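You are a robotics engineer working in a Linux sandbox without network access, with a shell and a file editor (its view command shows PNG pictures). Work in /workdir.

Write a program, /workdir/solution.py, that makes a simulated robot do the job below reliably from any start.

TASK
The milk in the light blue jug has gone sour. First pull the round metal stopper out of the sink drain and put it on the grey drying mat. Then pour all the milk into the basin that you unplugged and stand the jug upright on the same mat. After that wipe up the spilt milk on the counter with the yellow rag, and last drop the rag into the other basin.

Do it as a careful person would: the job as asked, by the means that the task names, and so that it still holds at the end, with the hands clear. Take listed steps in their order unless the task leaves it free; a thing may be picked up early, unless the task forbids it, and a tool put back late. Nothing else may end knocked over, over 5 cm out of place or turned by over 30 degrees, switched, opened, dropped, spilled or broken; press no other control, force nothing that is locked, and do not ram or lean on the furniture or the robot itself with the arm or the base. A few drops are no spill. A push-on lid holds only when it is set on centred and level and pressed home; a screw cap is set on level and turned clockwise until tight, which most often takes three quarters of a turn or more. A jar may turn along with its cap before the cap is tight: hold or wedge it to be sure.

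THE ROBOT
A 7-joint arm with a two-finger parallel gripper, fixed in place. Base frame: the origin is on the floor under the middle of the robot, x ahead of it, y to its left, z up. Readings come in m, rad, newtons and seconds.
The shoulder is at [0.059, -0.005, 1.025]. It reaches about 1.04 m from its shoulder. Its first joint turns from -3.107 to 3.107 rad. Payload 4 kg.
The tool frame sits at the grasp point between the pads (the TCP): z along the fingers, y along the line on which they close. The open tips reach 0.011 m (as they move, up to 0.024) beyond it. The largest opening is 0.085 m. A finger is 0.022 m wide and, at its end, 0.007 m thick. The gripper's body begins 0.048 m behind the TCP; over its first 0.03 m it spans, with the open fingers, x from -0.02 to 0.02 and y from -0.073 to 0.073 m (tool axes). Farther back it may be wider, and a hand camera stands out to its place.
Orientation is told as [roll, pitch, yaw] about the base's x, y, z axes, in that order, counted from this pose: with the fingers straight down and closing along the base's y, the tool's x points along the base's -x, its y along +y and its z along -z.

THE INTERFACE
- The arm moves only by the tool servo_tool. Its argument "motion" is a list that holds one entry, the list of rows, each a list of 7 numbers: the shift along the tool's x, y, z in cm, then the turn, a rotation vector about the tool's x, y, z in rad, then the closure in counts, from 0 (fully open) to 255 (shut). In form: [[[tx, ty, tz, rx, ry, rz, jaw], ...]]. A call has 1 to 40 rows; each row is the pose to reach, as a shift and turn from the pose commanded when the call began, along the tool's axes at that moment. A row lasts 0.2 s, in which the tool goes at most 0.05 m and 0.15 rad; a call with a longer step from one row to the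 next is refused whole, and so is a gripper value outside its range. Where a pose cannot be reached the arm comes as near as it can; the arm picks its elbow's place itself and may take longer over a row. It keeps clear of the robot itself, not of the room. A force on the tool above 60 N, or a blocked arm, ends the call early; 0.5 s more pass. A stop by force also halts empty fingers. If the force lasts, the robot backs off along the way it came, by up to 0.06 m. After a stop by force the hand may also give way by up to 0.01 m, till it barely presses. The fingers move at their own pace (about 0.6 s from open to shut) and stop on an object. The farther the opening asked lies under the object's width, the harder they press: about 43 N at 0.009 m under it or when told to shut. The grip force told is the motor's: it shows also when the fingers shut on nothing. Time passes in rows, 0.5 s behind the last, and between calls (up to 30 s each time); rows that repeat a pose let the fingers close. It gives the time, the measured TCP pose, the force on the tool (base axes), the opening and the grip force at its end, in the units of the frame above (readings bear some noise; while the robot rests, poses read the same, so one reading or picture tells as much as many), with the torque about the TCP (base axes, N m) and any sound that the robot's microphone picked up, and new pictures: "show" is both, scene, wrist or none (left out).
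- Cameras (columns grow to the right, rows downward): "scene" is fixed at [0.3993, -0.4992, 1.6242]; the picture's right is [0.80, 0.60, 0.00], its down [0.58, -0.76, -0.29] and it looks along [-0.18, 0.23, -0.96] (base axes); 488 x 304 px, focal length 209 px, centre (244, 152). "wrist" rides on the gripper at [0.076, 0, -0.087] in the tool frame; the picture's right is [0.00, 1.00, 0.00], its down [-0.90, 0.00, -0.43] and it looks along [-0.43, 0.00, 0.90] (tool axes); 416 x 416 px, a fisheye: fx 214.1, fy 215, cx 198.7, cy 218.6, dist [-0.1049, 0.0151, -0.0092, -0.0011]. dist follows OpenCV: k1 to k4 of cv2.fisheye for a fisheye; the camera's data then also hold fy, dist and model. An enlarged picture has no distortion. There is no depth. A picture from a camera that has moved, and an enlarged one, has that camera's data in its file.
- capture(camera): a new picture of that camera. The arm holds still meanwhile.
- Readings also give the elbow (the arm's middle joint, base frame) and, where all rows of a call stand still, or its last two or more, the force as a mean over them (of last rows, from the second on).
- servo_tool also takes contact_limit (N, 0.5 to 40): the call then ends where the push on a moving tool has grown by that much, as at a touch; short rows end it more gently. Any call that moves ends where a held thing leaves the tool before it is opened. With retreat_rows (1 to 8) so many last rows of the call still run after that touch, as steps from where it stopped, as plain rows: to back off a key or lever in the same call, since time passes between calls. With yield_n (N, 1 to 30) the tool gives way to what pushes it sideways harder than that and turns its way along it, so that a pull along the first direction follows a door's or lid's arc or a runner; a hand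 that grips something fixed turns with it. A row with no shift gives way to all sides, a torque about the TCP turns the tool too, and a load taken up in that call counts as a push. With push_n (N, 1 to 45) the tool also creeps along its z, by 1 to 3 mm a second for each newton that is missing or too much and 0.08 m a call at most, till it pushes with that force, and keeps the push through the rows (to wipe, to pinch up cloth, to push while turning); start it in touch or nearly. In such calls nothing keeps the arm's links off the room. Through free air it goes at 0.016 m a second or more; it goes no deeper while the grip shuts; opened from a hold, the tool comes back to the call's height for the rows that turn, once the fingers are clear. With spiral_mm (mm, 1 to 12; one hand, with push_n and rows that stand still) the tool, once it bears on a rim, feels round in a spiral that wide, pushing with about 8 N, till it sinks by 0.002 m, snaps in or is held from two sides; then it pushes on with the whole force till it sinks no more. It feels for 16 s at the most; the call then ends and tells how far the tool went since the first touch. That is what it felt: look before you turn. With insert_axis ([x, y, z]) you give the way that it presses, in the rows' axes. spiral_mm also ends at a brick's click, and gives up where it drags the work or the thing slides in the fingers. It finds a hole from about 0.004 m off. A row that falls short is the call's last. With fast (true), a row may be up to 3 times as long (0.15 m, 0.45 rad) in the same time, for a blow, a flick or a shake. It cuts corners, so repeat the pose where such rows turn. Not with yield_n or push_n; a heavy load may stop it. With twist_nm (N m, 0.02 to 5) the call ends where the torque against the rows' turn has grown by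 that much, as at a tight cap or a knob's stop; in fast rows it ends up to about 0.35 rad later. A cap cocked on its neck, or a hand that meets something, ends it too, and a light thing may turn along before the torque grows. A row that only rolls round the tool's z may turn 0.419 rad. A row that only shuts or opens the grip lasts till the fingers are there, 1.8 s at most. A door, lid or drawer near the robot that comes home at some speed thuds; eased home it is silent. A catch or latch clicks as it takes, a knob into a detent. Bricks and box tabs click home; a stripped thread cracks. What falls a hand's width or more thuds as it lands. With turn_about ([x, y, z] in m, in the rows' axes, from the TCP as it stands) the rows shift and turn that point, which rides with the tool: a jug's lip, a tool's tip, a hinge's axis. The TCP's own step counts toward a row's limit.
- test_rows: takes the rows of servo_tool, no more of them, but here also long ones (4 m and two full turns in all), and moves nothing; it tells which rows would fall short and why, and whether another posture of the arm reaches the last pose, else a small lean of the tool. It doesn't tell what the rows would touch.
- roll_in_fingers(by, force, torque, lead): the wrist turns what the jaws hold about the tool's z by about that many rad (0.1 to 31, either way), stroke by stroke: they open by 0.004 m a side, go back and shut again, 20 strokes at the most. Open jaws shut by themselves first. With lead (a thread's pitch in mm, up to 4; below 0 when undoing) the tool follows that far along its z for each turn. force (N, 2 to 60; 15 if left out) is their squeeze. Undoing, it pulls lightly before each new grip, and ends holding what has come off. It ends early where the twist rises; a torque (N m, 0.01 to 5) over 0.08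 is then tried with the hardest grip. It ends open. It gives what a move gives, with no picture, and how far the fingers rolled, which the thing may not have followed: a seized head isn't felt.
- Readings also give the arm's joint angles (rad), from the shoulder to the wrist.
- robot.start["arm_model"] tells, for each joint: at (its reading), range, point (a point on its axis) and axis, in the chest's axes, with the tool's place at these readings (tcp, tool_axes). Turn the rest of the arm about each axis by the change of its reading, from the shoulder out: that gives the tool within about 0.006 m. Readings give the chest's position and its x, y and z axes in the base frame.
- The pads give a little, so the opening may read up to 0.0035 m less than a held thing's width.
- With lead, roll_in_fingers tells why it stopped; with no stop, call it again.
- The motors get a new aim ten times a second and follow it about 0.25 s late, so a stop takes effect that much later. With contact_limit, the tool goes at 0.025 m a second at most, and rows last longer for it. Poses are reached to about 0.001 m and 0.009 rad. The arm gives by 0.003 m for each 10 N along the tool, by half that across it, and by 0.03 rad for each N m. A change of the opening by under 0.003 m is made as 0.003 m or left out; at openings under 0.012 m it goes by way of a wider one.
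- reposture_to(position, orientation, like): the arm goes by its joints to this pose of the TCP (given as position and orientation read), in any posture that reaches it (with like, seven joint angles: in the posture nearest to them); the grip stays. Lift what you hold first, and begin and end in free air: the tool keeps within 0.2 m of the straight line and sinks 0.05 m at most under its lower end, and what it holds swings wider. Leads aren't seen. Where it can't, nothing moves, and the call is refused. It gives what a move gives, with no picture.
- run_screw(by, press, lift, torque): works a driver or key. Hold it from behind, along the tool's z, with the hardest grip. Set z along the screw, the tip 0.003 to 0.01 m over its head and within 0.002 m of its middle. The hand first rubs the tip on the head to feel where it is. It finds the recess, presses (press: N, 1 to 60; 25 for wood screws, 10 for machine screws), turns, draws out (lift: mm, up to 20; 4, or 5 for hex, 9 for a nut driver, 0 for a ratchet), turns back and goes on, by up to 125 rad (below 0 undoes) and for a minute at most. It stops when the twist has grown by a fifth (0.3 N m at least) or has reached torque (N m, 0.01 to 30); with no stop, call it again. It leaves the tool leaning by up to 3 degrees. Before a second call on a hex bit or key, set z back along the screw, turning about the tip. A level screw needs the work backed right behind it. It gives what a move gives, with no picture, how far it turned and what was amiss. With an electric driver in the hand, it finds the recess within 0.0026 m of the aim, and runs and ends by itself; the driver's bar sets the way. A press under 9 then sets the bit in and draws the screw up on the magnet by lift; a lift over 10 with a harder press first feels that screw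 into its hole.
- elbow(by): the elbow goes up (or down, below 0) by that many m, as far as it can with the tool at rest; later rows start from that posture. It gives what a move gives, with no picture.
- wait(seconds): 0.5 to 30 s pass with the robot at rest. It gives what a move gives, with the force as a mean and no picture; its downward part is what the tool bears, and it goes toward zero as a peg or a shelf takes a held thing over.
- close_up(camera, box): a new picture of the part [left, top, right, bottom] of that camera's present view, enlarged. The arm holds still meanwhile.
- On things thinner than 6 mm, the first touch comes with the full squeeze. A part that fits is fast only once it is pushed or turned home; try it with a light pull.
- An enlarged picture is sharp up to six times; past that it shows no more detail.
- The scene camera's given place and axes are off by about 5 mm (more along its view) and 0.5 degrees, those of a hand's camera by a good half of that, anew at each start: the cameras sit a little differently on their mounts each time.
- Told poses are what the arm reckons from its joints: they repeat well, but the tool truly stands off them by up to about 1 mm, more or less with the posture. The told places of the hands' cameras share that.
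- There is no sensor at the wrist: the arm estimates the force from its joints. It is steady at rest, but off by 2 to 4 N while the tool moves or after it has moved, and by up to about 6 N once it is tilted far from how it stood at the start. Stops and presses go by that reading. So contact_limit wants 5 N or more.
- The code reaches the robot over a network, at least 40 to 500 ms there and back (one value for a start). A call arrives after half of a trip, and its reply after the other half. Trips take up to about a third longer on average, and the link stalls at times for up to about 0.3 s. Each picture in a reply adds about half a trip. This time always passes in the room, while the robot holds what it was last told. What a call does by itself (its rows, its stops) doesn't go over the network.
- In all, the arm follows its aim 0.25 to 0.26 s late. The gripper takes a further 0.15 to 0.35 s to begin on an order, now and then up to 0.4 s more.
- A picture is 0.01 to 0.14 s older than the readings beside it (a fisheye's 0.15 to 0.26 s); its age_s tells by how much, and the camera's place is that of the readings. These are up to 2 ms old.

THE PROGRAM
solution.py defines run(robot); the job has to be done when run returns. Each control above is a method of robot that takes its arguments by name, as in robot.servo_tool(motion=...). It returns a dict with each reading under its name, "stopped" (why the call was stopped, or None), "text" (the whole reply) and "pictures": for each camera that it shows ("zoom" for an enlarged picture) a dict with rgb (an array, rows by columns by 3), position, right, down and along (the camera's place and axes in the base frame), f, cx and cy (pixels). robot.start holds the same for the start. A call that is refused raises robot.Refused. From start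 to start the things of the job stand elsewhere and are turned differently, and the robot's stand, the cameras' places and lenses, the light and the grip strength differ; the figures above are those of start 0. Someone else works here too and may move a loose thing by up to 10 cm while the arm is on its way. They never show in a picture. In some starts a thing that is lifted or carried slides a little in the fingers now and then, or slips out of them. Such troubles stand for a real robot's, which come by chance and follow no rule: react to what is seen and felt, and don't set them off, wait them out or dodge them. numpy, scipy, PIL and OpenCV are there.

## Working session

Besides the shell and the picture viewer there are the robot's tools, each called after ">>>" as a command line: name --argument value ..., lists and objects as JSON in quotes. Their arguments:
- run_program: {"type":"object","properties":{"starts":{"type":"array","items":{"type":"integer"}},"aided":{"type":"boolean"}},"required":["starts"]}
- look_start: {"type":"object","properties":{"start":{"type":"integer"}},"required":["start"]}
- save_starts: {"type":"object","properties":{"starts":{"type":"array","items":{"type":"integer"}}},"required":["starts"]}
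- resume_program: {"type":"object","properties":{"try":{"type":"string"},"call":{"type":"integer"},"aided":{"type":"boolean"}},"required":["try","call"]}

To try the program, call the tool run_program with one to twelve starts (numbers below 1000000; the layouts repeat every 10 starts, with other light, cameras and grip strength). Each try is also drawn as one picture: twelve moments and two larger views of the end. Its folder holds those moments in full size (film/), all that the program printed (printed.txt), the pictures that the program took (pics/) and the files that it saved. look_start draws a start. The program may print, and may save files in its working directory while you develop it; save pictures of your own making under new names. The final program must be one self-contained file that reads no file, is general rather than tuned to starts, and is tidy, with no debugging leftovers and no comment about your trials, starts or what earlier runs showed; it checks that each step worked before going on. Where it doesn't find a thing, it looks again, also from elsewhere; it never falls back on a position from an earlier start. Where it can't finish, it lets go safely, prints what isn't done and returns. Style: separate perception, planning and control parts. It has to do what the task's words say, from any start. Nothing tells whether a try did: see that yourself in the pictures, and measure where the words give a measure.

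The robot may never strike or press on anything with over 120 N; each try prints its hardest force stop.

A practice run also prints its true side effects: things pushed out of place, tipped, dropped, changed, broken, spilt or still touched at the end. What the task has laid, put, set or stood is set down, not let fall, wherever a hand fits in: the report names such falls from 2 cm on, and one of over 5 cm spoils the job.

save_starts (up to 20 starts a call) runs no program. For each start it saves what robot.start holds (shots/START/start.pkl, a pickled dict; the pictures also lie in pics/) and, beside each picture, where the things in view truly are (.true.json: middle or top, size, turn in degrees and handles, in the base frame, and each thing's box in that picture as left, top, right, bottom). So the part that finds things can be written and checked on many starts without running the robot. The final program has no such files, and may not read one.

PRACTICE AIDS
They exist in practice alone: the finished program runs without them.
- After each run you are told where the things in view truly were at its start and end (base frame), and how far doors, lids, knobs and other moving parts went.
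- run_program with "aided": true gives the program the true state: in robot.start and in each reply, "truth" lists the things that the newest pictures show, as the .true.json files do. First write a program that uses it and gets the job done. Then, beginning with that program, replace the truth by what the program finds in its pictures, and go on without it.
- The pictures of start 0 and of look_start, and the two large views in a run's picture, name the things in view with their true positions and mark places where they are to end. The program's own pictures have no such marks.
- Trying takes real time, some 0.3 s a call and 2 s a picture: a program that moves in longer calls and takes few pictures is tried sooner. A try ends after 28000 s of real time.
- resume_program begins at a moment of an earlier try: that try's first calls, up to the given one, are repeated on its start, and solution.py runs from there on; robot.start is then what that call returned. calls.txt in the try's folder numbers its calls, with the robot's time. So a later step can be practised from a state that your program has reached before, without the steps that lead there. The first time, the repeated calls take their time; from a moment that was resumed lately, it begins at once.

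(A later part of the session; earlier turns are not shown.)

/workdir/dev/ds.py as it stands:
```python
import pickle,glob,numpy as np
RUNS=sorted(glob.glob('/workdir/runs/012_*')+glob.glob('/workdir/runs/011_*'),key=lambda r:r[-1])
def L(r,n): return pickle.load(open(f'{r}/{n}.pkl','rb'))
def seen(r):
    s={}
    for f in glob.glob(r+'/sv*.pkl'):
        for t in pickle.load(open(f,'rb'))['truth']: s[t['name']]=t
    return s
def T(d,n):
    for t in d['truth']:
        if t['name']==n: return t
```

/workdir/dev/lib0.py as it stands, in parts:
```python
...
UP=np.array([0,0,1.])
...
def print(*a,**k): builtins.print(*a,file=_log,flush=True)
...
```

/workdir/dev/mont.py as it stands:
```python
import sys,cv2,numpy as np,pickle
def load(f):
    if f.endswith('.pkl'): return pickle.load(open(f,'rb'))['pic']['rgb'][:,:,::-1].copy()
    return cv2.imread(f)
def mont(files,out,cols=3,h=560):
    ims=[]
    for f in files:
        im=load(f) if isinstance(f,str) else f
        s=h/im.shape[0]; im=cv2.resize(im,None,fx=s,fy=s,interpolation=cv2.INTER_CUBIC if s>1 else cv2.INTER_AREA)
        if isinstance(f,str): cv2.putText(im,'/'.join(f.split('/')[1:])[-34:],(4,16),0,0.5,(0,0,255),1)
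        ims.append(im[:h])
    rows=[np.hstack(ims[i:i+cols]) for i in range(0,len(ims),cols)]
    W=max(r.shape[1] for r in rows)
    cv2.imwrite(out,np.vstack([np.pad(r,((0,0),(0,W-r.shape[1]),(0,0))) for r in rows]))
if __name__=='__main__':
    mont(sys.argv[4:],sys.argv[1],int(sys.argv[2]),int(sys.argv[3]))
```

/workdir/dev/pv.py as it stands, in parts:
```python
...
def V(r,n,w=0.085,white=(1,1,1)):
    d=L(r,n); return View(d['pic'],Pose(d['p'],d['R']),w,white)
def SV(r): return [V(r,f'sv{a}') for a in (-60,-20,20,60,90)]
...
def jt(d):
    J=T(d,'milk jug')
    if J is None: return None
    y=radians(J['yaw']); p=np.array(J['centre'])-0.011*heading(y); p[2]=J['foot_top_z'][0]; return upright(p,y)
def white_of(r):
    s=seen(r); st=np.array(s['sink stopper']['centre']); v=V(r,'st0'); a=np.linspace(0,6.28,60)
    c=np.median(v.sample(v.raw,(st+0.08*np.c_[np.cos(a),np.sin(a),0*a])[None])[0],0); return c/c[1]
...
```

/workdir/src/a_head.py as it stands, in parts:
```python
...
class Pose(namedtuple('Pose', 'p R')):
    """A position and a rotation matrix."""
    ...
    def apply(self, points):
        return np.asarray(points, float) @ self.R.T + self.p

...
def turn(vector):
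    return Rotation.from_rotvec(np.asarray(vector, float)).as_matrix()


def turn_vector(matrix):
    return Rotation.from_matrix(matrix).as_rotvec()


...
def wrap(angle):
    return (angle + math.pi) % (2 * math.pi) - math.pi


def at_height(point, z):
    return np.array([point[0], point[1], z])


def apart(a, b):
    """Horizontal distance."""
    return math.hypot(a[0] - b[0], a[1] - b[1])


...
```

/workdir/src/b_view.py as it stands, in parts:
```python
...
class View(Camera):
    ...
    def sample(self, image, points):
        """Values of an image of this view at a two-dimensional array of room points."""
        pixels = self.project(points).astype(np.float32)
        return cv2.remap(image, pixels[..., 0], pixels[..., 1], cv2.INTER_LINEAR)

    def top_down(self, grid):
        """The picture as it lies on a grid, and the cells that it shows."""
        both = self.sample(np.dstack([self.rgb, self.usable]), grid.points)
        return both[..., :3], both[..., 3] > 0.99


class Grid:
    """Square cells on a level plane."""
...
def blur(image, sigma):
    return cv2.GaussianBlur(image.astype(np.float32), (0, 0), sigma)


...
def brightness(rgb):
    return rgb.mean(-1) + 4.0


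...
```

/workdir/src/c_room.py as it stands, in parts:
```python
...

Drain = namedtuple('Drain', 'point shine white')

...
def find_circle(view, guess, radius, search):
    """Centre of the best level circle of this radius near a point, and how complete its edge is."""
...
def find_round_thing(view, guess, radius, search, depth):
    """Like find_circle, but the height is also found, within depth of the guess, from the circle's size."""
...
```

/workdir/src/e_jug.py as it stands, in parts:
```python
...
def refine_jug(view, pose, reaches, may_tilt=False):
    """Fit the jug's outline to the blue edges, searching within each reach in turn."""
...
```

View /workdir/v/a.png

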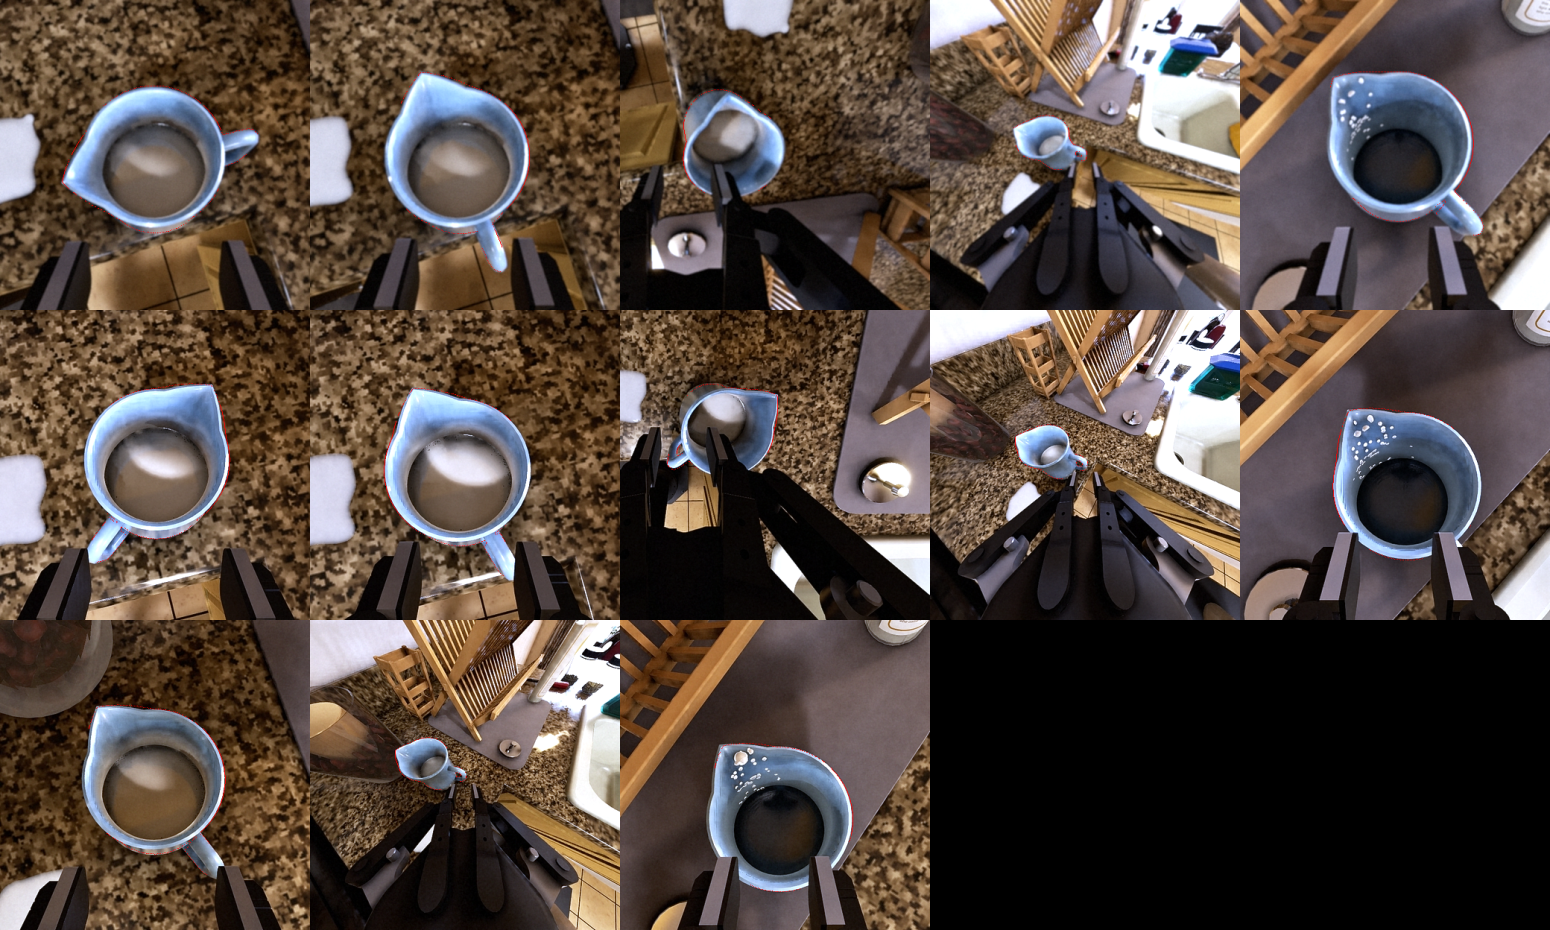

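```bash
cd /workdir && python3 - <<'E'
s=open('src/c_room.py').read()
old=s[:s.index("Drain = namedtuple")]
new='''def stone_pattern(view, grid):
    rgb, seen = view.top_down(grid)
    log = np.log(brightness(rgb))
    return blur(log, 0.8) - blur(log, 0.01 / grid.cell), seen


def between(a, b, z, cell):
    """A grid at a height under the middle of two views."""
    return Grid(at_height((a.pose.p + b.pose.p) / 2, z), 0.3, cell)


def rough_counter_height(views):
    """The height at which the stone's pattern lines up between neighbouring views."""
    def agreement(z):
        total = 0.0
        for a, b in zip(views, views[1:]):
            grid = between(a, b, z, 0.005)
            (first, seen_a), (second, seen_b) = stone_pattern(a, grid), stone_pattern(b, grid)
            match = blur(first * second, 5) / np.sqrt(blur(first ** 2, 5) * blur(second ** 2, 5) + 2e-6)
            total += np.sum(np.maximum(match - 0.5, 0)[seen_a & seen_b])
        return total

    top = min(view.pose.p[2] for view in views)
    return float(max(np.arange(top - 0.54, top - 0.24, 0.006), key=agreement))


def stone_matches(a, b, z, half=12, search=9):
    """Pairs of rays, in the axes of two cameras, that meet the same bit of the stone."""
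    grid = between(a, b, z, 0.002)
    (first, seen_a), (second, seen_b) = stone_pattern(a, grid), stone_pattern(b, grid)
    size = half + search
    usable = ndimage.minimum_filter(seen_a, 2 * half + 1) & ndimage.minimum_filter(seen_b, 2 * size + 1)
    pairs = []
    for i, j in itertools.product(range(size, len(first) - size, 2 * half - 6), repeat=2):
        patch = first[i - half:i + half + 1, j - half:j + half + 1]
        if not usable[i, j] or patch.std() < 0.05:
            continue
        match = cv2.matchTemplate(second[i - size:i + size + 1, j - size:j + size + 1], patch, cv2.TM_CCOEFF_NORMED)
        u, v = np.unravel_index(np.argmax(match), match.shape)
        rival = np.max(match[np.hypot(*(np.indices(match.shape) - [[[u]], [[v]]])) > 4])
        if match[u, v] > max(0.6, rival + 0.2) and 0 < min(u, v) and max(u, v) < 2 * search:
            peak = [0.5 * (m[0] - m[2]) / (m[0] - 2 * m[1] + m[2] - 1e-9)
                    for m in (match[u - 1:u + 2, v], match[u, v - 1:v + 2])]
            shift = grid.cell * np.array([u - search + peak[0], v - search + peak[1], 0])
            point = grid.points[i, j]
            pairs.append(((point - a.pose.p) @ a.pose.R, (point + shift - b.pose.p) @ b.pose.R))
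    return pairs


def calibrate(views, counter):
    """How the camera really sits on its mount, and the counter's height, from matches on the stone."""
    matches = [(a, b, np.array(stone_matches(a, b, counter))) for a, b in itertools.combinations(views, 2)
               if apart(a.pose.p, b.pose.p) < 0.35]
    matches = [match for match in matches if len(match[2]) >= 4]
    spread = np.array([0.004] * 3 + [0.005] * 3 + [0.03])

    def misfit(x):
        def landing(view, rays):
            pose = view.pose @ Pose(x[:3], turn(x[3:6]))
            rays = rays @ pose.R.T
            return pose.p[:2] + rays[:, :2] * (counter + x[6] - pose.p[2]) / rays[:, 2:]

        gaps = [(landing(a, rays[:, 0]) - landing(b, rays[:, 1])).ravel() for a, b, rays in matches]
        return np.concatenate(gaps + [0.001 * x / spread])

    x = 0 * spread
    for scale in (0.004, 0.0008):
        x = optimize.least_squares(misfit, x, loss='cauchy', f_scale=scale, x_scale=spread).x
    return Pose(x[:3], turn(x[3:6])), counter + x[6]


'''
open('src/c_room.py','w').write(s.replace(old,new))
E
cat > dev/t4.py <<'E'
from pv import *
out={}
for r in RUNS:
    w=white_of(r); vs=SV(r); t=time.time(); z0=rough_counter_height(vs)
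    ex=[V(r,'jl0',0.048),V(r,'jp0',0.035) if r[-1]!='7' else V(r,'jl0',0.048),V(r,'jg0',0.027),V(r,'sp0',0.027)]
    fix,z=calibrate(vs+ex,z0); out[r]=(fix.p,fix.R,z)
    print(r[-1],'z0 %.3f z %.4f'%(z0,z),fix.p*1000,np.degrees(turn_vector(fix.R)),'t %.1f'%(time.time()-t)); line=''
    for n in ('jl0','jl1','jp0','jg0','je'):
        try: d=L(r,n)
        except: continue
        op={'jl':0.048 if n=='jl0' else 0.035,'jp':0.035,'jg':0.027,'je':0.027}[n[:2]]
        tr=jt(d); v=V(r,n+('z' if n[:2] in('jl','je') else ''),op,w); v.pose=v.pose@fix
        f=refine_jug(v,tr,(0.008,0.004,0.003)); line+=' %s %s %.1f'%(n,np.round((f.pose.p-tr.p)*1000,1),np.degrees(wrap(f.pose.yaw-tr.yaw)))
    print('    ',line)
pickle.dump(out,open('cal.pkl','wb'))
E
cd dev && python3 t4.py
```

```text
0 z0 0.924 z 0.9152 [-2.308 -2.138  1.47 ] [ 0.232 -0.051  0.003] t 2.2
      jl0 [-1.1  0.2 -2.9] -0.3 jl1 [-0.5 -0.  -3.1] 0.2 jp0 [-1.3  0.7  0.8] -2.1 jg0 [-1.5  0.5  1. ] 0.2 je [-1.4 -0.4 -4.3] -0.2
1 z0 0.918 z 0.9138 [ 1.692 -1.532  1.697] [0.002 0.042 0.408] t 2.1
      jl0 [ 0.3  1.3 -4.3] -0.5 jl1 [ 1.3  1.6 -3. ] -0.3 jp0 [-0.1  0.2 -0.7] 2.4 jg0 [ 1.3  0.3 -0.6] 0.1 je [ 1.6  0.2 -4.3] -0.0
2 z0 0.917 z 0.9126 [ 0.257 -0.679  4.179] [-0.357 -0.087 -0.366] t 2.1
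      jl0 [ 1.7 -0.9 -6.8] -0.1 jl1 [ 1.4 -1.1 -5.8] -1.0 jp0 [ 0.7 -0.7 -3.6] 1.2 jg0 [ 0.9 -1.7 -2.3] -0.7 je [ 0.5 -2.4 -7.7] -1.0
3 z0 0.924 z 0.9141 [-1.325 -2.205  3.065] [ 0.156 -0.059  0.12 ] t 2.0
      jl0 [ 1.2  0.7 -4.5] -0.5 jl1 [ 2.   1.5 -4.7] 0.4 jp0 [ 0.4  0.7 -1.4] 0.4 jg0 [ 1.7  0.6 -0.9] 0.5 je [ 3.  -0.  -4.7] -0.4
4 z0 0.917 z 0.9153 [ 0.118 -0.301 -1.343] [ 0.129  0.181 -0.222] t 2.1
      jl0 [ 2.7  0.8 -3.2] 0.4 jl1 [ 3.   1.1 -3.6] -0.4 jp0 [ 1.4 -1.9 -2.6] -0.3 jg0 [ 3.4  1.3 -0.2] -0.3 je [ 2.8  0.2 -4.4] 0.5
5 z0 0.918 z 0.9196 [-0.075  0.752 -0.878] [-0.032 -0.109 -0.11 ] t 2.0
      jl0 [1.3 2.1 0.3] 0.7 jl1 [-0.5  2.5 -0.3] 0.1 jp0 [2.1 1.  0.6] 1.0 jg0 [-1.6  3.2  4.6] -0.3 je [ 0.5  1.7 -1.2] -0.5
6 z0 0.906 z 0.9118 [ 2.843  2.634 -4.481] [-0.113 -0.111  0.204] t 2.1
      jl0 [ 2.3 -0.8 -6.3] -0.5 jl1 [ 2.3 -0.2 -5.7] -0.6 jp0 [ 2.6 -2.2 -4.8] -0.2 jg0 [ 2.3 -0.8 -2.8] -1.0 je [ 0.3 -0.5 -9.9] -0.9
7 z0 0.916 z 0.9157 [ 1.03  -3.041 -3.362] [-0.131 -0.219  0.056] t 1.9
      jl0 [-1.   1.  -2.1] 0.1 jg0 [-1.8  1.7  0.8] 0.1 je [-0.1  0.1 -5. ] -0.9
8 z0 0.906 z 0.9181 [  3.24   -6.821 -11.295] [-0.605 -0.324  0.256] t 2.0
      jl0 [6.7 3.2 3.5] 0.0 jl1 [6.8 4.4 2.3] 0.2 jp0 [8.3 2.1 3.7] -0.2 jg0 [ 6.8 -1.7  7.8] -0.6 je [7.3 1.3 2.5] -0.5
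9 z0 0.911 z 0.9153 [-2.232 -1.032 -2.33 ] [-0.094 -0.284  0.2  ] t 2.0
      jl0 [ 1.5  1.9 -3. ] 0.3 jl1 [ 1.4  2.6 -3.2] -0.2 jp0 [ 2.8  1.1 -2.2] 0.5 jg0 [ 1.3  3.1 -0.4] 0.1 je [-19.4  11.6  57.9] 10.5
```

```bash
cd /workdir && cat > dev/t5.py <<'E'
from pv import *
cal=pickle.load(open('cal.pkl','rb'))
for r in (RUNS[8],RUNS[5],RUNS[0]):
    names=['sv-60','sv-20','sv20','sv60','sv90','jl0','jp0','jg0','sp0']; vs=[V(r,n,o) for n,o in zip(names,[.085]*5+[.048,.035,.027,.027])]
    p,R,z=cal[r]
    for v in vs: v.pose=v.pose@Pose(p,R)
    line=''
    for (na,a),(nb,b) in itertools.combinations(zip(names,vs),2):
        if apart(a.pose.p,b.pose.p)>0.35: continue
        m=np.array(stone_matches(a,b,z))
        if len(m)>=4:
            g=(a.pose.apply(m[:,0])-b.pose.apply(m[:,1]))[:,:2]*1000; line+=f' {na}/{nb} n{len(m)} {np.round(np.median(g,0),1)} sd{np.median(np.linalg.norm(g-np.median(g,0),axis=1)):.1f};'
    print(r[-1],line)
E
cd dev && python3 t5.py
```

```text
8  sv-60/sv-20 n11 [1.7 0.2] sd1.5; sv20/sv60 n24 [-0.4  1.5] sd0.4; sv60/sv90 n47 [ 0.3 -0.5] sd0.3; sv60/jl0 n19 [0.8 0.5] sd0.5; sv60/jp0 n36 [ 1.1 -0.3] sd1.3; sv60/jg0 n24 [-0.1  4.3] sd0.5; sv60/sp0 n42 [0.9 0.5] sd0.6; sv90/jl0 n31 [-0.2  1.3] sd0.3; sv90/jp0 n44 [0.1 0.6] sd0.8; sv90/jg0 n14 [-0.3  4.3] sd0.9; sv90/sp0 n47 [0.3 1.1] sd0.3; jl0/jp0 n63 [ 0.2 -0.8] sd0.8; jl0/jg0 n18 [ 1.5 -0.1] sd2.7; jl0/sp0 n66 [0.6 0.1] sd0.5; jp0/jg0 n33 [ 1.8 -0.3] sd2.4; jp0/sp0 n78 [0.4 1.1] sd1.1; jg0/sp0 n21 [-1.  -0.5] sd2.3;
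5  sv-60/sv-20 n31 [0.1 1.9] sd0.6; sv20/sv60 n20 [-0.3 -1.1] sd1.2; sv60/sv90 n40 [ 0.7 -0.5] sd0.6; sv60/jl0 n34 [ 0.9 -1.2] sd0.3; sv60/jg0 n46 [ 0.3 -0.4] sd0.5; sv60/sp0 n42 [-0.  -0.1] sd0.2; sv90/jl0 n28 [0.6 0.4] sd0.4; sv90/jp0 n40 [-3.3 -0.2] sd1.0; sv90/jg0 n24 [-0.1  0.1] sd0.3; sv90/sp0 n32 [-0.9  0.7] sd0.4; jl0/jp0 n97 [-3.   0.4] sd1.8; jl0/jg0 n45 [-0.7 -0. ] sd0.7; jl0/sp0 n74 [-1.5  0.8] sd0.6; jp0/jg0 n43 [ 0.1 -0.7] sd2.3; jp0/sp0 n89 [1.5 0.3] sd1.2; jg0/sp0 n35 [-0.5  0.6] sd1.0;
0  sv-60/sv-20 n11 [0.1 0.6] sd0.3; sv-20/sv20 n17 [-0.6 -0.1] sd0.3; sv-20/jl0 n24 [-0.2  0.4] sd0.4; sv-20/jp0 n11 [0.4 0.4] sd0.5; sv-20/jg0 n18 [0.5 0.1] sd0.4; sv20/sv60 n28 [0.1 0.4] sd0.4; sv20/jl0 n41 [0.1 0.4] sd0.2; sv20/jp0 n25 [0.6 0.6] sd0.4; sv20/jg0 n8 [1.  0.5] sd0.5; sv20/sp0 n40 [0.4 0.7] sd0.3; sv60/sv90 n16 [-5.3  1.8] sd1.2; sv60/jl0 n32 [0.1 0.2] sd0.3; sv60/jp0 n7 [0.5 0.1] sd0.2; sv60/jg0 n4 [0.9 0.4] sd0.2; sv60/sp0 n36 [0.2 0.4] sd0.2; sv90/sp0 n10 [2.1 0. ] sd0.4; jl0/jp0 n23 [0.1 0.2] sd0.2; jl0/jg0 n17 [0.4 0.1] sd0.4; jl0/sp0 n50 [0.1 0.2] sd0.3; jp0/jg0 n22 [0.2 0.1] sd0.5; jp0/sp0 n42 [ 0.1 -0. ] sd0.3; jg0/sp0 n32 [-0.4  0.3] sd0.4;
```

```bash
cd /workdir && cat > dev/t6.py <<'E'
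from pv import *
cal=pickle.load(open('cal.pkl','rb'))
for r in RUNS:
    p,R,z=cal[r]; w=white_of(r); s=seen(r); st=np.array(s['sink stopper']['centre']); line=''
    for n in ('st0z','st1z','st1'):
        v=V(r,n,0.085,w); v.pose=v.pose@Pose(p,R); t=time.time()
        c,q=find_round_thing(v,at_height(st,0.74)+[0.005,0.005,0],0.044,0.02,0.03 if n=='st0z' else 0.016); k,qk=find_circle(v,c+UP*0.02,0.0105,0.006)
        line+=f' {n} {np.round((c-at_height(st,0.74))*1000,1)} q{q:.2f} knob{qk:.2f};'
    d=L(r,'st3'); v=V(r,'st3',0.048,w); v.pose=v.pose@Pose(p,R); s2=np.array(T(d,'sink stopper')['centre']); c,q=find_circle(v,at_height(s2,0.928)+[0.02,0.01,0],0.039,0.05)
    line+=f' mat {np.round((c-s2)*1000,1)} q{q:.2f}'
    v=V(r,'rg0',0.085,w); v.pose=v.pose@Pose(p,R); c,q=find_circle(v,at_height(st,0.739),0.044,0.02); k,qk=find_circle(v,c+UP*0.02,0.0105,0.006); line+=f' open q{q:.2f} {qk:.2f}'
    print(r[-1],line)
    line=''
    for n in ('jl0','je'):
        d=L(r,n); v=V(r,n+'z',0.035,w); v.pose=v.pose@Pose(p,R); f=refine_jug(v,jt(d),(0.008,0.004)); a=np.linspace(0,6.28,40)
        ring=lambda rad,z:v.sample(v.rgb,f.pose.apply(np.c_[rad*np.cos(a),rad*np.sin(a),z+0*a])[None])[0]
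        bot=np.concatenate([ring(x,0.02) for x in (0.006,0.012,0.018,0.024)]); wall=ring(0.0405,0.112)
        line+=f' {n} {np.median(brightness(bot))/np.median(brightness(wall)):.2f} {np.median(bot,0)}'
    print('     ',line)
E
cd dev && python3 t6.py
```

```text
Traceback (most recent call last):
  File "/workdir/dev/t6.py", line 11, in <module>
    v=V(r,'rg0',0.085,w); v.pose=v.pose@Pose(p,R); c,q=find_circle(v,at_height(st,0.739),0.044,0.02); k,qk=find_circle(v,c+UP*0.02,0.0105,0.006); line+=f' open q{q:.2f} {qk:.2f}'
  File "/workdir/dev/pv.py", line 9, in V
    d=L(r,n); return View(d['pic'],Pose(d['p'],d['R']),w,white)
  File "/workdir/dev/ds.py", line 3, in L
    def L(r,n): return pickle.load(open(f'{r}/{n}.pkl','rb'))
                                   ~~~~^^^^^^^^^^^^^^^^^^^^^
FileNotFoundError: [Errno 2] No such file or directory: '/workdir/runs/012_start20/rg0.pkl'
```

```bash
cd /workdir; ls; ls src dev runs; wc -l src/*; cat src/a_head.py src/b_view.py
```

```text
dev
log.txt
pics
runs
shots
solution.py
src
start0
v
dev:
c1.py
cal.pkl
ds.py
e1.py
e10.py
e2.py
e3.py
e4.py
e5.py
e6.py
e7.py
e8.py
e9.py
k1.py
lg.sh
lib0.py
m1.py
m2.py
mont.py
pv.py
t1.py
t2.py
t3.py
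t4.py
t5.py
t6.py

runs:
002_start1
003_start1
004_start3
005_start7
006_start17
006_start4
006_start7
007_start4
007_start7
008_start1
009_start1
010_start18
010_start5
011_start4
011_start8
012_start20
012_start21
012_start22
012_start23
012_start25
012_start26
012_start27
012_start29
013_start26

src:
a_head.py
b_view.py
c_room.py
d_things.py
e_jug.py
   94 src/a_head.py
  149 src/b_view.py
  168 src/c_room.py
   60 src/d_things.py
  129 src/e_jug.py
  600 total
"""Unplug the sink, pour the sour milk away, wipe the counter and drop the rag in the other basin.

The file has three parts. Perception finds the things in wrist-camera pictures, planning turns
what was found into tool poses, and control moves the arm and checks every step.
Lengths are in metres and angles in radians, in the robot's base frame.
"""
import itertools
import math
from collections import namedtuple
from math import radians

import cv2
import numpy as np
from scipy import ndimage, optimize, spatial
from scipy.spatial.transform import Rotation

UP = np.array([0.0, 0.0, 1.0])
FINGERS_DOWN = np.diag([-1.0, 1.0, -1.0])

# Shapes of the things that are handled.
DRAIN_RADIUS = 0.044
STOPPER_RADIUS = 0.039
KNOB_WIDTH = 0.021
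JUG_HEIGHT = 0.119
JUG_WALL = ((0.004, 0.040), (0.015, 0.0445), (0.03, 0.046), (0.05, 0.0445), (0.07, 0.0415),
            (0.085, 0.0405), (0.1, 0.0415), (0.11, 0.043), (JUG_HEIGHT, 0.0445))  # height, radius
JUG_LIP = np.array([-0.058, 0.0, JUG_HEIGHT])  # jug frame: x towards the handle, origin under the axis
HANDLE_PATH = ((0.046, 0.096), (0.06, 0.096), (0.069, 0.093), (0.073, 0.085), (0.073, 0.042),
               (0.069, 0.031), (0.06, 0.026), (0.05, 0.025))  # x, z
HANDLE_BAR = np.array([0.073, 0.0, 0.064])
HANDLE_WIDTH = 0.011


class Pose(namedtuple('Pose', 'p R')):
    """A position and a rotation matrix."""

    def __matmul__(self, other):
        return Pose(self.p + self.R @ other.p, self.R @ other.R)

    def inverse(self):
        return Pose(-self.R.T @ self.p, self.R.T)

    def apply(self, points):
        return np.asarray(points, float) @ self.R.T + self.p

    def shifted(self, by):
        return Pose(self.p + by, self.R)

    @property
    def yaw(self):
        return bearing(self.R[:, 0])

    @property
    def tilt(self):
        return math.acos(min(1.0, self.R[2, 2]))


class Unfinished(Exception):
    """A step could not be done."""


def turn(vector):
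    return Rotation.from_rotvec(np.asarray(vector, float)).as_matrix()


def turn_vector(matrix):
    return Rotation.from_matrix(matrix).as_rotvec()


def heading(angle):
    return np.array([math.cos(angle), math.sin(angle), 0.0])


def bearing(vector):
    return math.atan2(vector[1], vector[0])


def wrap(angle):
    return (angle + math.pi) % (2 * math.pi) - math.pi


def at_height(point, z):
    return np.array([point[0], point[1], z])


def apart(a, b):
    """Horizontal distance."""
    return math.hypot(a[0] - b[0], a[1] - b[1])


def upright(point, yaw=0.0):
    return Pose(np.asarray(point, float), turn(UP * yaw))


# --------------------------------------------------------------------------------------------------
# Perception
# --------------------------------------------------------------------------------------------------

class Camera:
    """A fisheye or pinhole camera at a known pose."""

    def __init__(self, picture, pose=None):
        axes = np.array([picture[k] for k in ('right', 'down', 'along')], float).T
        self.pose = pose or Pose(np.array(picture['position'], float), turn(turn_vector(axes)))
        self.focal = np.array([picture['f'], picture.get('fy', picture['f'])], float)
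        self.centre = np.array([picture['cx'], picture['cy']], float) - 0.5
        self.dist = picture['dist'] if picture.get('model') == 'fisheye' else None
        self.shape = picture['rgb'].shape[:2]

    def _distort(self, angle):
        square = angle * angle
        k = self.dist
        return angle * (1 + square * (k[0] + square * (k[1] + square * (k[2] + square * k[3]))))

    def project(self, points):
        local = (np.asarray(points, float) - self.pose.p) @ self.pose.R
        off = np.hypot(local[..., 0], local[..., 1]) + 1e-9
        angle = np.minimum(np.arctan2(off, local[..., 2]), 1.35)
        radius = np.tan(angle) if self.dist is None else self._distort(angle)
        return self.centre + self.focal * local[..., :2] * (radius / off)[..., None]

    def rays(self, pixels):
        flat = (np.asarray(pixels, float) - self.centre) / self.focal
        radius = np.hypot(flat[..., 0], flat[..., 1]) + 1e-9
        if self.dist is None:
            angle = np.arctan(radius)
        else:
            table = np.linspace(0, 1.35, 300)
            angle = np.interp(radius, self._distort(table), table)
        across = flat * (np.sin(angle) / radius)[..., None]
        return np.concatenate([across, np.cos(angle)[..., None]], -1) @ self.pose.R.T

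    def on_plane(self, pixels, z):
        rays = self.rays(pixels)
        return self.pose.p + rays * ((z - self.pose.p[2]) / np.minimum(rays[..., 2:], -0.05))


def hand_parts(opening):
    """Convex pieces of the gripper, as points in the tool frame."""
    gap, reach = opening / 2, 0.014 * math.sqrt(max(0.0, 1 - opening / 0.086))
    tip, root = (gap + 0.004, 0.007 + reach), (gap + 0.007, -0.027 + reach)
    knee, knuckle, hinge = (gap + 0.02, -0.042 + reach), (0.054 + 0.25 * gap, -0.08), (0.012, -0.07)
    links = ((tip, root, 0.007), (root, knee, 0.01), (knee, knuckle, 0.01), (root, hinge, 0.012),
             ((0.0, -0.09), knuckle, 0.012))
    parts = [np.array([(x, y, z) for x in (-0.022, 0.034) for y in (-0.04, 0.04) for z in (-0.066, -0.08)])]
    for side, (a, b, thick) in itertools.product((-1, 1), links):
        parts.append(np.array([(x, side * (y + dy), z + dz) for y, z in (a, b) for x in (-0.013, 0.014)
                               for dy in (-thick, thick) for dz in (-0.004, 0.004)]))
    return parts


class View(Camera):
    """A wrist picture, with the pixels that show the room rather than the hand or the lens rim."""

    def __init__(self, picture, tool, opening, white=(1.0, 1.0, 1.0)):
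        super().__init__(picture)
        self.raw = picture['rgb'].astype(np.float32)
        rows, columns = np.indices(self.shape)
        off_axis = self.rays(np.dstack([columns, rows])) @ self.pose.R[:, 2]
        usable = (off_axis > math.cos(radians(58))).astype(np.uint8)
        for part in hand_parts(opening):
            hull = cv2.convexHull(self.project(tool.apply(part)).astype(np.int32))
            cv2.fillConvexPoly(usable, hull, 0)
        self.usable = usable.astype(np.float32)
        self.balance(white)

    def balance(self, white):
        self.rgb = self.raw / np.float32(white)

    def sample(self, image, points):
        """Values of an image of this view at a two-dimensional array of room points."""
        pixels = self.project(points).astype(np.float32)
        return cv2.remap(image, pixels[..., 0], pixels[..., 1], cv2.INTER_LINEAR)

    def top_down(self, grid):
        """The picture as it lies on a grid, and the cells that it shows."""
        both = self.sample(np.dstack([self.rgb, self.usable]), grid.points)
        return both[..., :3], both[..., 3] > 0.99


class Grid:
    """Square cells on a level plane."""

    def __init__(self, centre, half, cell, yaw=0.0):
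        self.cell = cell
        steps = np.arange(-round(half / cell), round(half / cell) + 1) * cell
        x, y = np.meshgrid(steps, steps, indexing='ij')
        self.points = upright(centre, yaw).apply(np.dstack([x, y, 0 * x]))


def blur(image, sigma):
    return cv2.GaussianBlur(image.astype(np.float32), (0, 0), sigma)


def disc(radius):
    size = 2 * max(1, round(radius)) + 1
    return cv2.getStructuringElement(cv2.MORPH_ELLIPSE, (size, size))


def morph(mask, operation, radius):
    return cv2.morphologyEx(mask.astype(np.uint8), operation, disc(radius)) > 0


def border(mask, near, far):
    """The band of pixels from near to far outside a mask."""
    distance = cv2.distanceTransform((~mask).astype(np.uint8), cv2.DIST_L2, 3)
    return (distance > near) & (distance <= far)


def blobs(mask, least=1):
    """Connected parts of a mask, the largest first."""
    count, labels, stats, _ = cv2.connectedComponentsWithStats(mask.astype(np.uint8))
    areas = stats[:, cv2.CC_STAT_AREA]
    return [labels == i for i in sorted(range(1, count), key=lambda i: -areas[i]) if areas[i] >= least]


def pixels_of(mask):
    return np.argwhere(mask)[:, ::-1].astype(float)


def brightness(rgb):
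    return rgb.mean(-1) + 4.0


def tint(rgb, sigma=1.0):
    """Logarithms of red over green and of blue over green."""
    log = np.log(blur(rgb, sigma) + 6.0)
    return log[..., 0] - log[..., 1], log[..., 2] - log[..., 1]


def grain(rgb, sigma):
    """Local strength of fine texture."""
    log = np.log(brightness(rgb) + 6.0)
    return blur(np.abs(blur(log, 0.35 * sigma) - blur(log, sigma)), sigma)


def meeting_point(origins, directions):
    """The point nearest to some rays, and its largest distance from them."""
    across = [np.eye(3) - np.outer(d, d) for d in directions]
    point = np.linalg.lstsq(sum(across), sum(a @ o for a, o in zip(across, origins)), rcond=None)[0]
    return point, max(np.linalg.norm(a @ (point - o)) for a, o in zip(across, origins))
```

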